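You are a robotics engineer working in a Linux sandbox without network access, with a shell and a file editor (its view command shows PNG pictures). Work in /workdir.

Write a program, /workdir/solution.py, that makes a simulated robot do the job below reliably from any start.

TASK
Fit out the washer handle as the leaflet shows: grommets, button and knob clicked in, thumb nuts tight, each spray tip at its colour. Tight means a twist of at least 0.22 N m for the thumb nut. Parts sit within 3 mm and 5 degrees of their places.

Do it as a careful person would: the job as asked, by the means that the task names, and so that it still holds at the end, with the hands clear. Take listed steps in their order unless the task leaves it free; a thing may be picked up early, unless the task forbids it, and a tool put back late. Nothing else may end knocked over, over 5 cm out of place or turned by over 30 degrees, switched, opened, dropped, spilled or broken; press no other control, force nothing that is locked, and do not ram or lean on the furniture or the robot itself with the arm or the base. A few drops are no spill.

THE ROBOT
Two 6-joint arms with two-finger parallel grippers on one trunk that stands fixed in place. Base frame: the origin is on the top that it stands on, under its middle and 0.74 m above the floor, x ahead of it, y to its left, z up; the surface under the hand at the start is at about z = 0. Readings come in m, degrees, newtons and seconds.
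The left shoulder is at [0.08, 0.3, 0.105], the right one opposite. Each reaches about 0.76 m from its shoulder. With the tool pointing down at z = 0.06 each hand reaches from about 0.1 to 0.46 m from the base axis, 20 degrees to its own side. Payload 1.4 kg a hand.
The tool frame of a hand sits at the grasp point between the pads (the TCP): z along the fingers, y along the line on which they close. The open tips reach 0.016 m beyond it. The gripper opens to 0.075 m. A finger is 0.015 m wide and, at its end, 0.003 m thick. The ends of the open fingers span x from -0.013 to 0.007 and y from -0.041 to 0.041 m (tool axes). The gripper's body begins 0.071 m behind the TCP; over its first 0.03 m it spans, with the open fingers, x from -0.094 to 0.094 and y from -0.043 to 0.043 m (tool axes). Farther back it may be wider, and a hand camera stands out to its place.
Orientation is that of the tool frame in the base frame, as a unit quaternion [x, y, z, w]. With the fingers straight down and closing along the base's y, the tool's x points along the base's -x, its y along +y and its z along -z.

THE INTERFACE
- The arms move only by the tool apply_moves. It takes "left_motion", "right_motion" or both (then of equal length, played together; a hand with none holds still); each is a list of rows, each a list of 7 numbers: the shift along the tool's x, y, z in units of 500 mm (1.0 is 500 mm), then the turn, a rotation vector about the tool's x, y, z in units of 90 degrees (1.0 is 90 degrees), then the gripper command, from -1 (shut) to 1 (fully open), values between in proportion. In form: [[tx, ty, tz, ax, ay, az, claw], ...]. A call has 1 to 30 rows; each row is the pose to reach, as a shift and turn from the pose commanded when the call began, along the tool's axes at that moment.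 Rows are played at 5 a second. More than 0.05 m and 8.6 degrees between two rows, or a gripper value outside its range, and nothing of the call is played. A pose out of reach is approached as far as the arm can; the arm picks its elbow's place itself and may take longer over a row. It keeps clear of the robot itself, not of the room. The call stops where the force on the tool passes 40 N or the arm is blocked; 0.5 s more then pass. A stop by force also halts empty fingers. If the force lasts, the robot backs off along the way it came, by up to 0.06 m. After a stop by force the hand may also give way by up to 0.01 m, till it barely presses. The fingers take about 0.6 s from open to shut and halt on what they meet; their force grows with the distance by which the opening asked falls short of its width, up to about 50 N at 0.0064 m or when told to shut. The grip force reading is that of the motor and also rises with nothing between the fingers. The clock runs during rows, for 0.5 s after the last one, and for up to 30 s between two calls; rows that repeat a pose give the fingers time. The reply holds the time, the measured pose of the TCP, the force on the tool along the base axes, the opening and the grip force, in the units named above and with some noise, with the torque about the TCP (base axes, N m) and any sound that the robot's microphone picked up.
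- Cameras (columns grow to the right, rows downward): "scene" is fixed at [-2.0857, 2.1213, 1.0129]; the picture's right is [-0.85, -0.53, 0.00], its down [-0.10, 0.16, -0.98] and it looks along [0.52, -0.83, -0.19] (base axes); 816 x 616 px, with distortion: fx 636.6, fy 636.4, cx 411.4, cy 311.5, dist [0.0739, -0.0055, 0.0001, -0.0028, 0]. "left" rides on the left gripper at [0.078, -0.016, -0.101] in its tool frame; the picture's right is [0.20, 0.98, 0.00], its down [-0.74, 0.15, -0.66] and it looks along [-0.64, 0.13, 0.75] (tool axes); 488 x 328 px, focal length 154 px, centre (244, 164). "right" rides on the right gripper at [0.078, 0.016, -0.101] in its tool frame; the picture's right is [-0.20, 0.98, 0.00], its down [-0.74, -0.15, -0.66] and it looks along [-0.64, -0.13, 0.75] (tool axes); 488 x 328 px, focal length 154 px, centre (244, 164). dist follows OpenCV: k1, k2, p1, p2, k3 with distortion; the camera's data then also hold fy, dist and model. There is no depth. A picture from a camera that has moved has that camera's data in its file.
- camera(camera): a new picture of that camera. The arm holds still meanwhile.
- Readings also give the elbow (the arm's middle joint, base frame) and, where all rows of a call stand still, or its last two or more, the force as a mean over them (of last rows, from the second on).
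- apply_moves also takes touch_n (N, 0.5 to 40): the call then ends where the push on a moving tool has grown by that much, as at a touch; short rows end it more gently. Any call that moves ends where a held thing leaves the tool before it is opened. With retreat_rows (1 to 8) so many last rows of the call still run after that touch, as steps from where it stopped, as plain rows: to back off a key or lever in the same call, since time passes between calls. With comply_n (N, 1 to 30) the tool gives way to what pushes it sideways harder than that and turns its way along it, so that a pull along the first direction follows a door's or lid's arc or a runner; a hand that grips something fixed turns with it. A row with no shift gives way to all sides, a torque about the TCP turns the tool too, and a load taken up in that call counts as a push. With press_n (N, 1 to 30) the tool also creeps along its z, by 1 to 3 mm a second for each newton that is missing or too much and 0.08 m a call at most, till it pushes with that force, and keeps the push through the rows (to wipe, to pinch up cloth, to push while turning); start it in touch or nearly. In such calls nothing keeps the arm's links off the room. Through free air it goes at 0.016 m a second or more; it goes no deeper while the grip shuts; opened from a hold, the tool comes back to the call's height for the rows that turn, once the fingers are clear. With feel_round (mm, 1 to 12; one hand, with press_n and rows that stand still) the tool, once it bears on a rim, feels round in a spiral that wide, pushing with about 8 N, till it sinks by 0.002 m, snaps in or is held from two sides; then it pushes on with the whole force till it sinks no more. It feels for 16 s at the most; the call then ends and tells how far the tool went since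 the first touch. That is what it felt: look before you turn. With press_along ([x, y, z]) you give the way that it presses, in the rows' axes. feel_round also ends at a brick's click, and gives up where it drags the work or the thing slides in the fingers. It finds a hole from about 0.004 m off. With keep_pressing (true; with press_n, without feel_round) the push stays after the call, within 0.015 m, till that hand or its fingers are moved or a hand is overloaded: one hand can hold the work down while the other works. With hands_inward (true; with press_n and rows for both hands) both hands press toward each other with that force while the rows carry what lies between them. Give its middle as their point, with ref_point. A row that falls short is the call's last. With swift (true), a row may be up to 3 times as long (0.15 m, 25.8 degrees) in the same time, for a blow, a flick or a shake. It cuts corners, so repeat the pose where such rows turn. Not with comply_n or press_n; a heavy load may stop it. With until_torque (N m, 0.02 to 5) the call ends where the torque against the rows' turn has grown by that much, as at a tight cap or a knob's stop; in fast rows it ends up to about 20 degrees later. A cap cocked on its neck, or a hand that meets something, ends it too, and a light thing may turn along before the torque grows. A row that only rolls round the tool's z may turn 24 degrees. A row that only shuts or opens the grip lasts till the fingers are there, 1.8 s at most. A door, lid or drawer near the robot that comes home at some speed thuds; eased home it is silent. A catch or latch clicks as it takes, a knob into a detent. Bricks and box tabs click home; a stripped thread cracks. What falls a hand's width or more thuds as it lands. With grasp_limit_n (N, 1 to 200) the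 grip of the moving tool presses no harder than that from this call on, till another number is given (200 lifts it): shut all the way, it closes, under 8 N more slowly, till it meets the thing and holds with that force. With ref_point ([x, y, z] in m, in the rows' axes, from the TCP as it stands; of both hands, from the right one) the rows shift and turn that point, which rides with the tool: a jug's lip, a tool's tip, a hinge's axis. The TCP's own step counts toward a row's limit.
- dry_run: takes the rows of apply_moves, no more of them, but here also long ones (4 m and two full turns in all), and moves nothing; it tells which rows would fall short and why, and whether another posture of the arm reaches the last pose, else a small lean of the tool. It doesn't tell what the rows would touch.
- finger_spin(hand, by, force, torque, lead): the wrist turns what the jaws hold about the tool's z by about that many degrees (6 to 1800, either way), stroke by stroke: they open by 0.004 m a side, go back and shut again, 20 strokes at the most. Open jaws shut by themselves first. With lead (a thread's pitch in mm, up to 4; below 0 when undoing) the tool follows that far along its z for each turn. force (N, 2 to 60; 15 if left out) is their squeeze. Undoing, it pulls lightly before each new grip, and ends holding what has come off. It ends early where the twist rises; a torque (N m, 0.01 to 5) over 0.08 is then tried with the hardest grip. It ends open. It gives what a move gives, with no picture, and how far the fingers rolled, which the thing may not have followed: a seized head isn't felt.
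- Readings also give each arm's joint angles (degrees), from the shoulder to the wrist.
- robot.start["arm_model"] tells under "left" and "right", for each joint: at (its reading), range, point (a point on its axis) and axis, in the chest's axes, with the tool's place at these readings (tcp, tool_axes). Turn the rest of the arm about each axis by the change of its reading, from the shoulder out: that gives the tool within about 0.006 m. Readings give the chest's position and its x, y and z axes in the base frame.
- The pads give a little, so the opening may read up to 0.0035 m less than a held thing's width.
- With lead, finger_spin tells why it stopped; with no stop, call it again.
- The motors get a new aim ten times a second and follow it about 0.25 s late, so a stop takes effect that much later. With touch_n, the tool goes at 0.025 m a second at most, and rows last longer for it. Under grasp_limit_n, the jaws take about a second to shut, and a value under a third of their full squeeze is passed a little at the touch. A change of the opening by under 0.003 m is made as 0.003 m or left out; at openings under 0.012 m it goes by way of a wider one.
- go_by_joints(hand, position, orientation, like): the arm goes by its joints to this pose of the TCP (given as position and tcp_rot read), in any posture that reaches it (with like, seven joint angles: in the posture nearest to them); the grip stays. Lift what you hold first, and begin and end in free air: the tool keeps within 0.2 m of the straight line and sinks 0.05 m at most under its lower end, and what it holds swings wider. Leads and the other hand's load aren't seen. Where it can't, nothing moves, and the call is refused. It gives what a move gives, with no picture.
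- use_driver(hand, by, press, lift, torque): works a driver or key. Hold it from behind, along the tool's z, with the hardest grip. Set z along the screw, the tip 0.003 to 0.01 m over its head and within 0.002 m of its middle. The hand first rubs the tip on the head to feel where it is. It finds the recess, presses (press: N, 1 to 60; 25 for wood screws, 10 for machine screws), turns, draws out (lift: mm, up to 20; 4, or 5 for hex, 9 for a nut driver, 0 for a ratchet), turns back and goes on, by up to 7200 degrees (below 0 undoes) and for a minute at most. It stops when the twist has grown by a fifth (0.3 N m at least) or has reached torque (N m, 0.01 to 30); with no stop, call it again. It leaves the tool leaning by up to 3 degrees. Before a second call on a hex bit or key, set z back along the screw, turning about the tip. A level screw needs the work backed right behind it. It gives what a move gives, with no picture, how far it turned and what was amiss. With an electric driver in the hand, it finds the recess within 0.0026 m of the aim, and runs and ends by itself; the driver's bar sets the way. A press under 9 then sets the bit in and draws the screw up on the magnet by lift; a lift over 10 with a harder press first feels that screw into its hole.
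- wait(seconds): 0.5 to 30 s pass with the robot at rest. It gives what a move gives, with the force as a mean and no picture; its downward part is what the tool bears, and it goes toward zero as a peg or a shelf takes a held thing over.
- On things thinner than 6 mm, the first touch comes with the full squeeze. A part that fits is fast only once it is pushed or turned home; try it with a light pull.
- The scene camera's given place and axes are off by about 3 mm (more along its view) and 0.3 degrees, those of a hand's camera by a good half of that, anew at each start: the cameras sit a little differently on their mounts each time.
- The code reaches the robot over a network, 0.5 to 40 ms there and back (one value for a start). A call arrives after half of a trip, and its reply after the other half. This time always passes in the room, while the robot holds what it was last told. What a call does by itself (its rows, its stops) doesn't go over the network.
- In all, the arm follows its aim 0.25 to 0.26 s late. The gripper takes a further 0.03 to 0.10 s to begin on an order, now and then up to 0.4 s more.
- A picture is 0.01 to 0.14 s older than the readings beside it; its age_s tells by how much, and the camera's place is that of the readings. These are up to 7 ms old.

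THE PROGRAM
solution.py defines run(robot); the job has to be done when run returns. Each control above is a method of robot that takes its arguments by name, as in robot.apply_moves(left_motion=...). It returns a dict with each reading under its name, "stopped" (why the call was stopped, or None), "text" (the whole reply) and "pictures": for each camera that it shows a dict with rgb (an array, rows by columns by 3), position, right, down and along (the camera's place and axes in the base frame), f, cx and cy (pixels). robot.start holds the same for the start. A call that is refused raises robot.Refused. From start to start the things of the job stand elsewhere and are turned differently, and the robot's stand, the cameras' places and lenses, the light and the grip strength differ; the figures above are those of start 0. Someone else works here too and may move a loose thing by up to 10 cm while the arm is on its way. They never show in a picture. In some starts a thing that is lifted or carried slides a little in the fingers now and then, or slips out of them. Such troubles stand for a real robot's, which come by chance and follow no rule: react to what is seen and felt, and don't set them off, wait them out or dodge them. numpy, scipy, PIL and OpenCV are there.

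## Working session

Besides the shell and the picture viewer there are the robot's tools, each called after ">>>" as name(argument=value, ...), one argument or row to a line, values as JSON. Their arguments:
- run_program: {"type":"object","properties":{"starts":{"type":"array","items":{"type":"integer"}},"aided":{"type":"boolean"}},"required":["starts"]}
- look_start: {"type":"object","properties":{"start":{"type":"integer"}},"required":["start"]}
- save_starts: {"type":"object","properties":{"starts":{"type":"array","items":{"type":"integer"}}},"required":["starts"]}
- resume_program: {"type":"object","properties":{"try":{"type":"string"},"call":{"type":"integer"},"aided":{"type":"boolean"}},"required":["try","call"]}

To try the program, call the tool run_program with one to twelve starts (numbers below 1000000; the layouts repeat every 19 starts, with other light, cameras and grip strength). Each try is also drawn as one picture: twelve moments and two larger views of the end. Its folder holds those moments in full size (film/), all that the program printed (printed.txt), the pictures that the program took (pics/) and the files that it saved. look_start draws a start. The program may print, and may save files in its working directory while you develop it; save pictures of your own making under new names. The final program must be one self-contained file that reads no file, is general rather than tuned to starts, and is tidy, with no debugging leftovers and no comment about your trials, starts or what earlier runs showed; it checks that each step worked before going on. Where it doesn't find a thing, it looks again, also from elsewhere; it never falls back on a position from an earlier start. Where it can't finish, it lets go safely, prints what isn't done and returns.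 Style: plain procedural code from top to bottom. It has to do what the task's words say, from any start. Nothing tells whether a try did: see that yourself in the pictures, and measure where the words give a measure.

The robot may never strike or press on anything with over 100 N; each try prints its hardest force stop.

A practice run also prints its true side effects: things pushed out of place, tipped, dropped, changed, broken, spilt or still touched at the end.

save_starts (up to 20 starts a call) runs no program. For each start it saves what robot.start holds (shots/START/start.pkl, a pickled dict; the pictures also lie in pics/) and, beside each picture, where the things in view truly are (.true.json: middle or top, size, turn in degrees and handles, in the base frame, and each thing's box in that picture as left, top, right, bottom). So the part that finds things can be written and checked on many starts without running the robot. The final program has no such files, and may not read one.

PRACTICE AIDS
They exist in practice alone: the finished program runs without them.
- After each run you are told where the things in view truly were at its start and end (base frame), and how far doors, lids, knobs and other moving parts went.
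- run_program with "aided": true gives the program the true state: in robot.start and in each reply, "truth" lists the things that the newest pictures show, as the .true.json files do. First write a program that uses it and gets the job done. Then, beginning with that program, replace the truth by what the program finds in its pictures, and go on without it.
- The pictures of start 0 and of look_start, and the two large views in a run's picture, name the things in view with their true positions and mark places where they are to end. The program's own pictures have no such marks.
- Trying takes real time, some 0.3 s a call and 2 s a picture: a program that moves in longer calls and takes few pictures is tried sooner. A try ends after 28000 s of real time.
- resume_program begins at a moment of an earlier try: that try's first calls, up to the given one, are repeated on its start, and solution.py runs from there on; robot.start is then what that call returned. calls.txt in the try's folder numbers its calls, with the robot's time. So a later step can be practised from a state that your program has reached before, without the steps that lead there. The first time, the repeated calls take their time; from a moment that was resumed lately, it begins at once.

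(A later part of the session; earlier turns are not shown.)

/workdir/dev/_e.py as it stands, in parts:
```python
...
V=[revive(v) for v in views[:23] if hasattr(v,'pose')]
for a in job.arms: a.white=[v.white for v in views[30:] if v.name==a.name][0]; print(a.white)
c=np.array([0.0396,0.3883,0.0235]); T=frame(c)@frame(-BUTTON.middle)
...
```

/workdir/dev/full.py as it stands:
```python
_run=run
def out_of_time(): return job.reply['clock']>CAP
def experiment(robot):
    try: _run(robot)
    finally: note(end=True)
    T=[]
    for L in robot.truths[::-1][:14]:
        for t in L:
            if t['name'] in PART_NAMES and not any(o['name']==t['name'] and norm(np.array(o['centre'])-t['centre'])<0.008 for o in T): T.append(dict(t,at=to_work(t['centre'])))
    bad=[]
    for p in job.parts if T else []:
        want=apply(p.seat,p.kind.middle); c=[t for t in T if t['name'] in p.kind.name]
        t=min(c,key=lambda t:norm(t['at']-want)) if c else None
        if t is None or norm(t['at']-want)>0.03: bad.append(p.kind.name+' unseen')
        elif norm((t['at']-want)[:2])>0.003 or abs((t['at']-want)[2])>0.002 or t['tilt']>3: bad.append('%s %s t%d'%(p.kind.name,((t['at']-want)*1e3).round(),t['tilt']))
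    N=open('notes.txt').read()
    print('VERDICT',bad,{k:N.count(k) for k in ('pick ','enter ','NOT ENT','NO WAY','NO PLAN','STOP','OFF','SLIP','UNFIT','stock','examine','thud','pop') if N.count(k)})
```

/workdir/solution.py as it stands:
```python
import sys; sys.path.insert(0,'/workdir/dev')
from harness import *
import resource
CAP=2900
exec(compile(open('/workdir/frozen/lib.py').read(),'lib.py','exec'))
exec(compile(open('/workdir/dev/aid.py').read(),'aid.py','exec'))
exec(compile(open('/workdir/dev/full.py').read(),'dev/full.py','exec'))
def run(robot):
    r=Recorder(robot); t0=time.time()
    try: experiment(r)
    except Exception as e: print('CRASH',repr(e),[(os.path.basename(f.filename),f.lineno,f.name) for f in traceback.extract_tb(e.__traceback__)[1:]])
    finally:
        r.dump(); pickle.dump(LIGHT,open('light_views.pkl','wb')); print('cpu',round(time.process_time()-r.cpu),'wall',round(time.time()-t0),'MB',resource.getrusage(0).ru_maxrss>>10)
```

View /tmp/m.png

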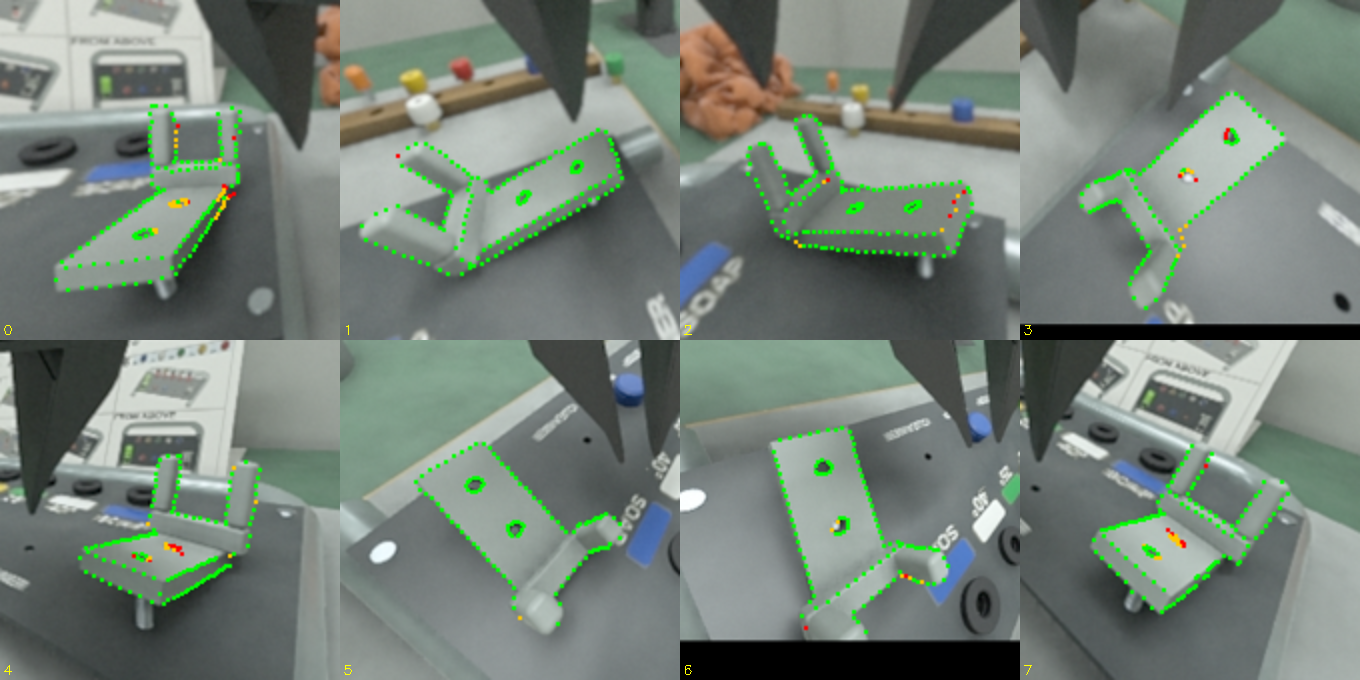

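```bash
cd /workdir/dev; sed -i 's/for v in views\[30:\] if v.name==a.name\]/for v in views[30:] if v.name==a.name and hasattr(v,"white")]/' _e.py; python _e.py
```

```text
21 camera [ 42.  388.1  24. ] 0
1167 apply_moves [ 41.  388.1  59. ] 0
1168 apply_moves [-39.2  62.4  65. ] 2
1193 camera [-40.2  64.4  49. ] 0
[147.0413 151.1699 135.6597]
[155.4404 155.3433 140.25  ]
[4, 11, 16, 12, 8, 13]
4 0.44 45.56516451193353 [ 39.5161 387.8587  23.4357]
   top [[[176.  45.  35.]]] side [[[17. 18. 13.]]]
11 0.25 47.393654267331435 [ 39.3794 387.9104  23.446 ]
   top [[[154.  41.  33.]]] side [[[25. 22. 18.]]]
16 0.25 39.11957258174204 [ 38.9993 387.1901  23.4468]
   top [[[133.  45.  40.]]] side [[[17. 15. 10.]]]
12 0.26 55.12200506565936 [ 39.5699 387.9134  23.4825]
   top [[[188.  55.  45.]]] side [[[35. 34. 28.]]]
8 0.34 19.10321356939696 [ 38.7554 390.9285  23.6413]
   top [[[154.  67.  56.]]] side [[[33. 19. 16.]]]
13 0.52 53.801382025706445 [ 38.8833 387.6759  23.4422]
   top [[[190.  50.  38.]]] side [[[18. 17. 15.]]]
330 0.76 118.61167658958584 [ 39.6793 388.3039  23.4381]
   top [[[176.  46.  38.]]] side [[[20. 20. 16.]]]
331 0.64 144.0553975215272 [ 39.634  388.2922  23.5489]
   top [[[166.  45.  34.]]] side [[[35. 35. 30.]]]
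332 0.39 87.86019632555023 [ 39.8081 388.3649  23.5147]
   top [[[180.  47.  35.]]] side [[[36. 36. 30.]]]
0.32638837735325665 [ 39.259  387.6464  23.5629] 0.18518781970824622
0 [array([0.0387, 0.3875, 0.0302]), array([0.06  , 0.3928, 0.021 ])]
7 [array([0.0001, 0.353 , 0.0211]), array([0.0322, 0.381 , 0.0218])]
```

View /tmp/m.png

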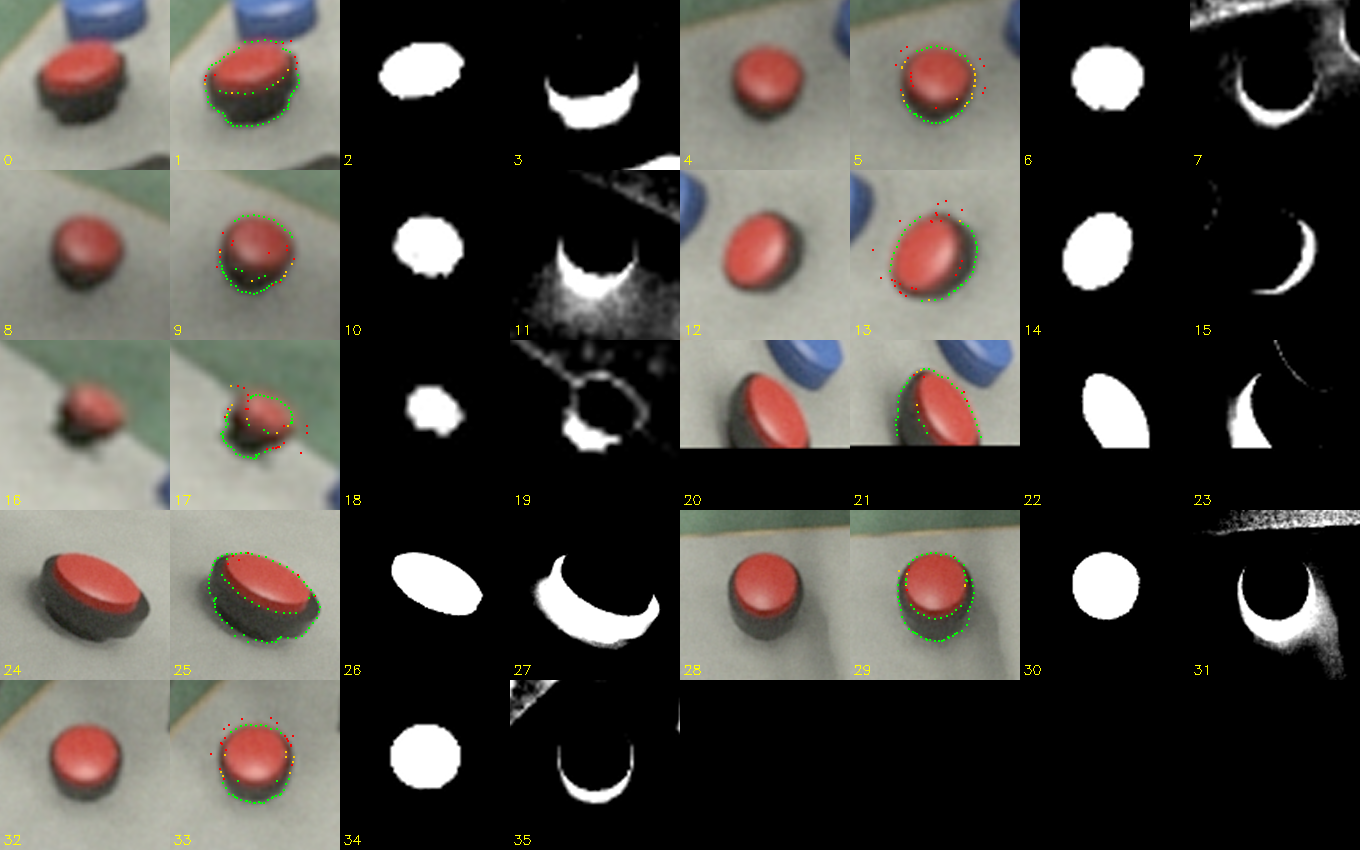

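```bash
cd /workdir; for b in 027 032 033 036; do echo == $b; cat runs/${b}_start*/notes.txt | grep "pick grommet" | grep -o " w2[0-9]\.[0-9]" | tr -d ' w' | sort -n | awk '{a[NR]=$1} END{printf "n=%d min %.1f p10 %.1f p25 %.1f med %.1f p90 %.1f\n",NR,a[1],a[int(NR*.1)+1],a[int(NR*.25)+1],a[int(NR/2)],a[int(NR*.9)]}'; echo enters $(cat runs/${b}_start*/notes.txt | grep "pick grommet" | grep -o "enter \[" | wc -l) gone $(cat runs/${b}_start*/notes.txt | grep -c GONE) notent $(cat runs/${b}_start*/notes.txt | grep -c "NOT ENT"); done; grep -h "NOT ENT" runs/036_start*/notes.txt | cut -c1-700; grep -h "pick grommet" runs/036_start*/notes.txt | grep -o "e \[[^]]*\] w2[0-2]\.[0-9].\{0,90\}"
```

```text
== 027
n=54 min 21.7 p10 22.6 p25 23.3 med 23.4 p90 23.8
enters 81 gone 2 notent 3
== 032
n=66 min 20.7 p10 21.8 p25 22.9 med 23.3 p90 23.8
enters 116 gone 5 notent 7
== 033
n=51 min 21.7 p10 22.0 p25 23.1 med 23.4 p90 23.6
enters 72 gone 1 notent 0
== 036
n=63 min 20.5 p10 21.8 p25 23.1 med 23.4 p90 23.7
enters 123 gone 4 notent 4
#160 v45 pick grommet left 3.3 lean24 0.90 [0.1 -0.2 -0.1] e [0.9 -0.0 -3.4] w23.6 grip 0.59 [-0.0 -0.2 0.0] hand 0.56 [0.3 -0.1 0.6] 1 hand 0.60 hand 0.61 enter [0.9 -0.4 -0.8] t0.4 hand 0.61 hand 0.64 enter [-1.0 -0.2 -0.8] t0.6 hand 0.66 hand 0.68 enter [1.4 0.6 -1.0] t0.1 hand 0.52 hand 0.58 enter [0.2 0.7 -0.8] t0.1 hand 0.52 hand 0.53 enter [-0.2 -0.9 -1.0] t0.5 hand 0.56 hand 0.69 enter [-1.9 0.4 -1.1] t0.7 hand 0.67 hand 0.53 enter [2.1 -0.2 -1.0] t0.3 hand 0.60 hand 0.63 enter [0.1 -0.1 -0.8] t0.5 NOT ENTERED 8.4 down 0 0.0 [-176.8 -82.6 1.9] t12 0.4 hand 0.61 [0.4 -0.0 0.9] 1
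#159 v44 pick grommet left 2.1 lean16 0.87 [-0.1 0.2 -0.0] e [0.3 -1.0 -1.1] w23.4 grip 0.75 [0.1 0.2 -0.1] hand 0.75 hand 0.75 hand 0.70 [-0.0 -0.1 2.6] 1 SLIP enter [0.6 -0.3 -0.8] t0.7 hand 0.68 hand 0.71 enter [-1.4 -0.3 -0.3] t1.5 hand 0.63 hand 0.73 enter [1.7 0.5 -1.6] t1.4 hand 0.71 hand 0.69 enter [-0.9 0.3 -0.7] t1.7 hand 0.66 hand 0.64 enter [-0.2 -1.1 -1.2] t1.5 hand 0.60 hand 0.56 enter [-1.4 -0.6 -1.3] t1.7 hand 0.57 [0.1 -0.1 0.7] 1 hand 0.54 enter [1.1 -0.2 -1.0] t1.4 hand 0.58 hand 0.63 enter [-1.0 -0.1 -1.5] t1.3 NOT ENTERED 1.3 down 0 0.0 [-176.8 -106.6 1.9] t12 0.3 hand 0.62
#299 v76 pick grommet left 1.3 lean8 0.83 [-0.1 0.5 -0.0] e [-0.6 -0.1 0.4] w22.6 grip 0.72 [0.4 0.0 -0.0] hand 0.77 hand 0.72 hand 0.78 enter [-0.0 -0.3 -1.9] t0.7 hand 0.81 hand 0.79 enter [-1.9 -0.1 -1.6] t1.1 hand 0.75 hand 0.77 enter [0.2 0.2 -2.1] t0.8 hand 0.74 hand 0.76 enter [-0.7 1.1 -1.2] t1.0 hand 0.77 hand 0.76 enter [-1.1 -0.4 -1.9] t1.2 hand 0.75 hand 0.71 enter [-3.1 -0.1 -1.8] t1.7 hand 0.70 hand 0.58 enter [0.2 0.3 -2.0] t1.0 hand 0.66 hand 0.64 enter [-1.0 0.2 -1.8] t1.2 NOT ENTERED 0.8 down 0 0.0 [-176.0 -108.0 0.0] t0 0.3 hand 0.68
#153 v44 pick grommet left 3.3 lean24 0.89 [0.1 -0.0 -0.1] e [-0.2 -0.5 -3.9] w23.4 grip 0.76 [1.0 -0.5 0.1] wide hand 0.78 hand 0.69 hand 0.76 enter [0.8 -0.7 -0.2] t0.7 hand 0.71 hand 0.74 enter [-1.0 0.0 -0.3] t1.2 hand 0.73 hand 0.73 enter [1.0 -0.2 -0.2] t1.1 hand 0.68 hand 0.70 enter [0.5 0.7 -0.4] t1.3 hand 0.71 hand 0.69 enter [-0.2 -0.2 0.0] t1.6 hand 0.72 hand 0.75 enter [-1.7 0.8 -0.3] t2.4 hand 0.69 hand 0.71 enter [2.5 0.2 -0.3] t0.7 hand 0.70 hand 0.75 enter [1.2 -0.8 -0.2] t1.0 NOT ENTERED 8.3 down 1 0.0 [62.6 347.2 13.9] t12 0.5 hand 0.85
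e [-0.5 0.5 1.0] w22.6 grip 0.58 [0.7 -3.1 0.3] hand 0.74 hand 0.74 hand 0.76 enter [0.9 0.1 -6.6] t0.7 2:-1.5
e [-0.5 0.4 -1.8] w22.1 grip 0.56 [0.7 -1.3 0.2] wide hand 0.56 hand 0.60 [-0.2 -0.4 -1.4] 0 hand 0.60 [0.1 0.2 -
e [0.0 -0.1 -0.6] w21.4 grip 0.48 [-0.1 -1.4 0.1] hand 0.11 GONE
e [-0.1 -0.1 -0.3] w21.8 grip 0.64 [0.3 0.3 -0.0] hand 0.57 down 1 0.0 [-176.0 -127.6 5.5] t36 2.1 UNFIT 93 0.41 h
e [-0.4 -0.1 0.6] w21.8 grip 0.75 [0.1 -0.4 -0.1] hand 0.68 wide hand 0.85 wide hand 0.76 enter [-0.1 -0.3 -6.4] 
e [-0.3 -0.9 1.1] w22.4 grip 0.72 [0.1 0.0 -0.0] hand 0.73 hand 0.81 hand 0.77 enter [1.5 -0.8 -1.4] t1.8 hand 0.
e [0.2 0.7 -0.2] w21.1 grip 0.68 [0.7 -0.5 -0.0] hand 0.20 GONE
e [-0.1 -0.8 0.9] w21.8 grip 0.77 [0.4 -0.1 -0.0] hand 0.69 hand 0.77 hand 0.73 enter [-0.1 -0.2 -6.1] t0.7 2:-0.
e [-0.6 -0.1 0.4] w22.6 grip 0.72 [0.4 0.0 -0.0] hand 0.77 hand 0.72 hand 0.78 enter [-0.0 -0.3 -1.9] t0.7 hand 0
e [0.2 0.6 0.5] w20.5
e [-0.4 -0.4 -0.3] w22.5 grip 0.75 [0.4 0.9 0.0] hand 0.65 [0.2 -0.3 0.5] 0 wide hand 0.57 hand 0.59 enter [0.9 -0
e [-0.6 -0.8 0.4] w21.7 grip 0.82 [1.2 0.3 -0.0] hand 0.80 hand 0.77 OFF 1.7 hand 0.71 hand 0.82 enter [0.0 0.3 -
```

```bash
cd /workdir; ls; wc -l src/* final.py final_028.py solution.py; cat build.sh; cat exp.sh
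```

```text
__pycache__
build.sh
dev
exp.sh
final.py
final_028.py
frozen
mont.py
pics
runs
shots
show_truth.py
solution.py
src
start0
   445 src/p1_core.py
   337 src/p2_scene.py
   357 src/p3_start.py
   124 src/p4_parts.py
   314 src/p5_find.py
   201 src/p6_plan.py
   549 src/p7_work.py
   153 src/p8_run.py
  2461 final.py
  2418 final_028.py
    13 solution.py
  7372 total
#!/bin/bash
# build.sh: the self-contained program, without the note() lines, in final.py
cat /workdir/src/p1*.py > /tmp/cat.py
for f in /workdir/src/p[2-9]*.py; do printf '\n\n' >> /tmp/cat.py; cat $f >> /tmp/cat.py; done
grep -vE '^\s*note\(' /tmp/cat.py > /workdir/final.py
python /workdir/dev/lint.py /workdir/final.py
#!/bin/bash
# exp.sh dev/eN.py [CAP]: make solution.py run an experiment with a frozen copy of the library
rm -rf /workdir/frozen; mkdir /workdir/frozen; cat /workdir/src/p*.py > /workdir/frozen/lib.py
cat > /workdir/solution.py <<F
import sys; sys.path.insert(0,'/workdir/dev')
from harness import *
import resource
CAP=${2:-2000}
exec(compile(open('/workdir/frozen/lib.py').read(),'lib.py','exec'))
exec(compile(open('/workdir/dev/aid.py').read(),'aid.py','exec'))
exec(compile(open('/workdir/$1').read(),'$1','exec'))
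def run(robot):
    r=Recorder(robot); t0=time.time()
    try: experiment(r)
    except Exception as e: print('CRASH',repr(e),[(os.path.basename(f.filename),f.lineno,f.name) for f in traceback.extract_tb(e.__traceback__)[1:]])
    finally:
        r.dump(); pickle.dump(LIGHT,open('light_views.pkl','wb')); print('cpu',round(time.process_time()-r.cpu),'wall',round(time.time()-t0),'MB',resource.getrusage(0).ru_maxrss>>10)
F
```

```bash
cd /workdir; cp final_028.py solution.py; cat dev/_e.py; grep -n "PAINTS\|DISTINCT\|def overlaps\|def find_parts\|def examine\|def loose_like" src/*
```

```text
from tl import *
log,views=load('036_start153'); W=work_of(log)
last=None
for i,(n,k,r) in enumerate(log):
    for t in things(r):
        if 'button' in t['name']:
            p=apply(W,t['centre'])*1e3
            if last is None or norm(p-last)>3: print(i,n,p.round(1),t.get('tilt')); last=p
V=[revive(v) for v in views[:23] if hasattr(v,'pose')]
for a in job.arms: a.white=[v.white for v in views[30:] if v.name==a.name and hasattr(v,"white")][0]; print(a.white)
c=np.array([0.0396,0.3883,0.0235]); T=frame(c)@frame(-BUTTON.middle)
near=views_of(c,BUTTON.radius,V,6); print([v.k for v in near])
near+= [revive(views[k]) for k in (330,331,332)]
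ims=[]
for v in near:
    f=fit_part([v],BUTTON,T,STANDING); print(v.k,'%.2f'%f.share,f.seen,middle_of(f)*1e3)
    M=np.split(paint_maps(v),len(PAINTS))
    im,_=patch(v,c,BUTTON.radius); ims+=[im,merit_tile(v,BUTTON,f.pose,FIXTURE),patch(v,c,BUTTON.radius,M[RED])[0],patch(v,c,BUTTON.radius,M[BLACK])[0]]
    p=project(v,apply(f.pose,[0,0,0.023]))[0]; print('   top',sample(v.image,p[None,None]).round(), 'side', sample(v.image,project(v,apply(f.pose,[0,0,0.014])+0.0134*unit((v.pose[:3,3]-c)*[1,1,0]))[0][None,None]).round())
mont(ims,'/tmp/m.png',8)
f=identify(near[:6],[BUTTON],c,0.009,FIXTURE); print(f.share,middle_of(f)*1e3,tilt_of(f.pose)/DEG)
spots=np.array([(x,y,z) for x in np.arange(0,0.08,0.006) for y in np.arange(0.35,0.43,0.006) for z in (0.021,0.036)])
for paint in (RED,BLACK): print(paint,places_of(paint,V,spots,[]))
src/p4_parts.py:3:PAINTS = TIP_COLOURS + ["orange", "lime", "black", "grey", "brass", "steel", "hole", "other"]
src/p4_parts.py:4:RED, YELLOW, GREEN, WHITE, BLUE, ORANGE, LIME, BLACK, GREY, BRASS, STEEL, HOLE, OTHER = range(len(PAINTS))
src/p5_find.py:7:DISTINCT = np.array([0.9, 0.9, 0.9, 0.0, 0.9, 0.7, 0.9, 0.5, 0.0, 0.5, 0.0, 0.0, 0.0], np.float32)
src/p5_find.py:34:        maps, glare = np.ones((len(PAINTS), *light.shape), np.float32), 1 + 1.5 * ramp(light, 0.8, 1.4)
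src/p5_find.py:57:        merit = merit * (1 - (DISTINCT[paint] * (beside == OTHER))[:, None] * sample(maps, there + offset) / 255)
src/p5_find.py:237:    grey = cv2.erode(np.split(paint_maps(view), len(PAINTS))[GREY], np.ones((3, 3), np.uint8)).astype(np.float32) / 255
src/p5_find.py:257:            like = cv2.GaussianBlur(np.split(paint_maps(view), len(PAINTS))[paint], (0, 0), 2.0)
src/p5_find.py:285:def overlaps(fit, others):
src/p5_find.py:290:def find_parts(views, regions):
src/p7_work.py:93:def examine(part):
src/p8_run.py:30:def loose_like(part):
```

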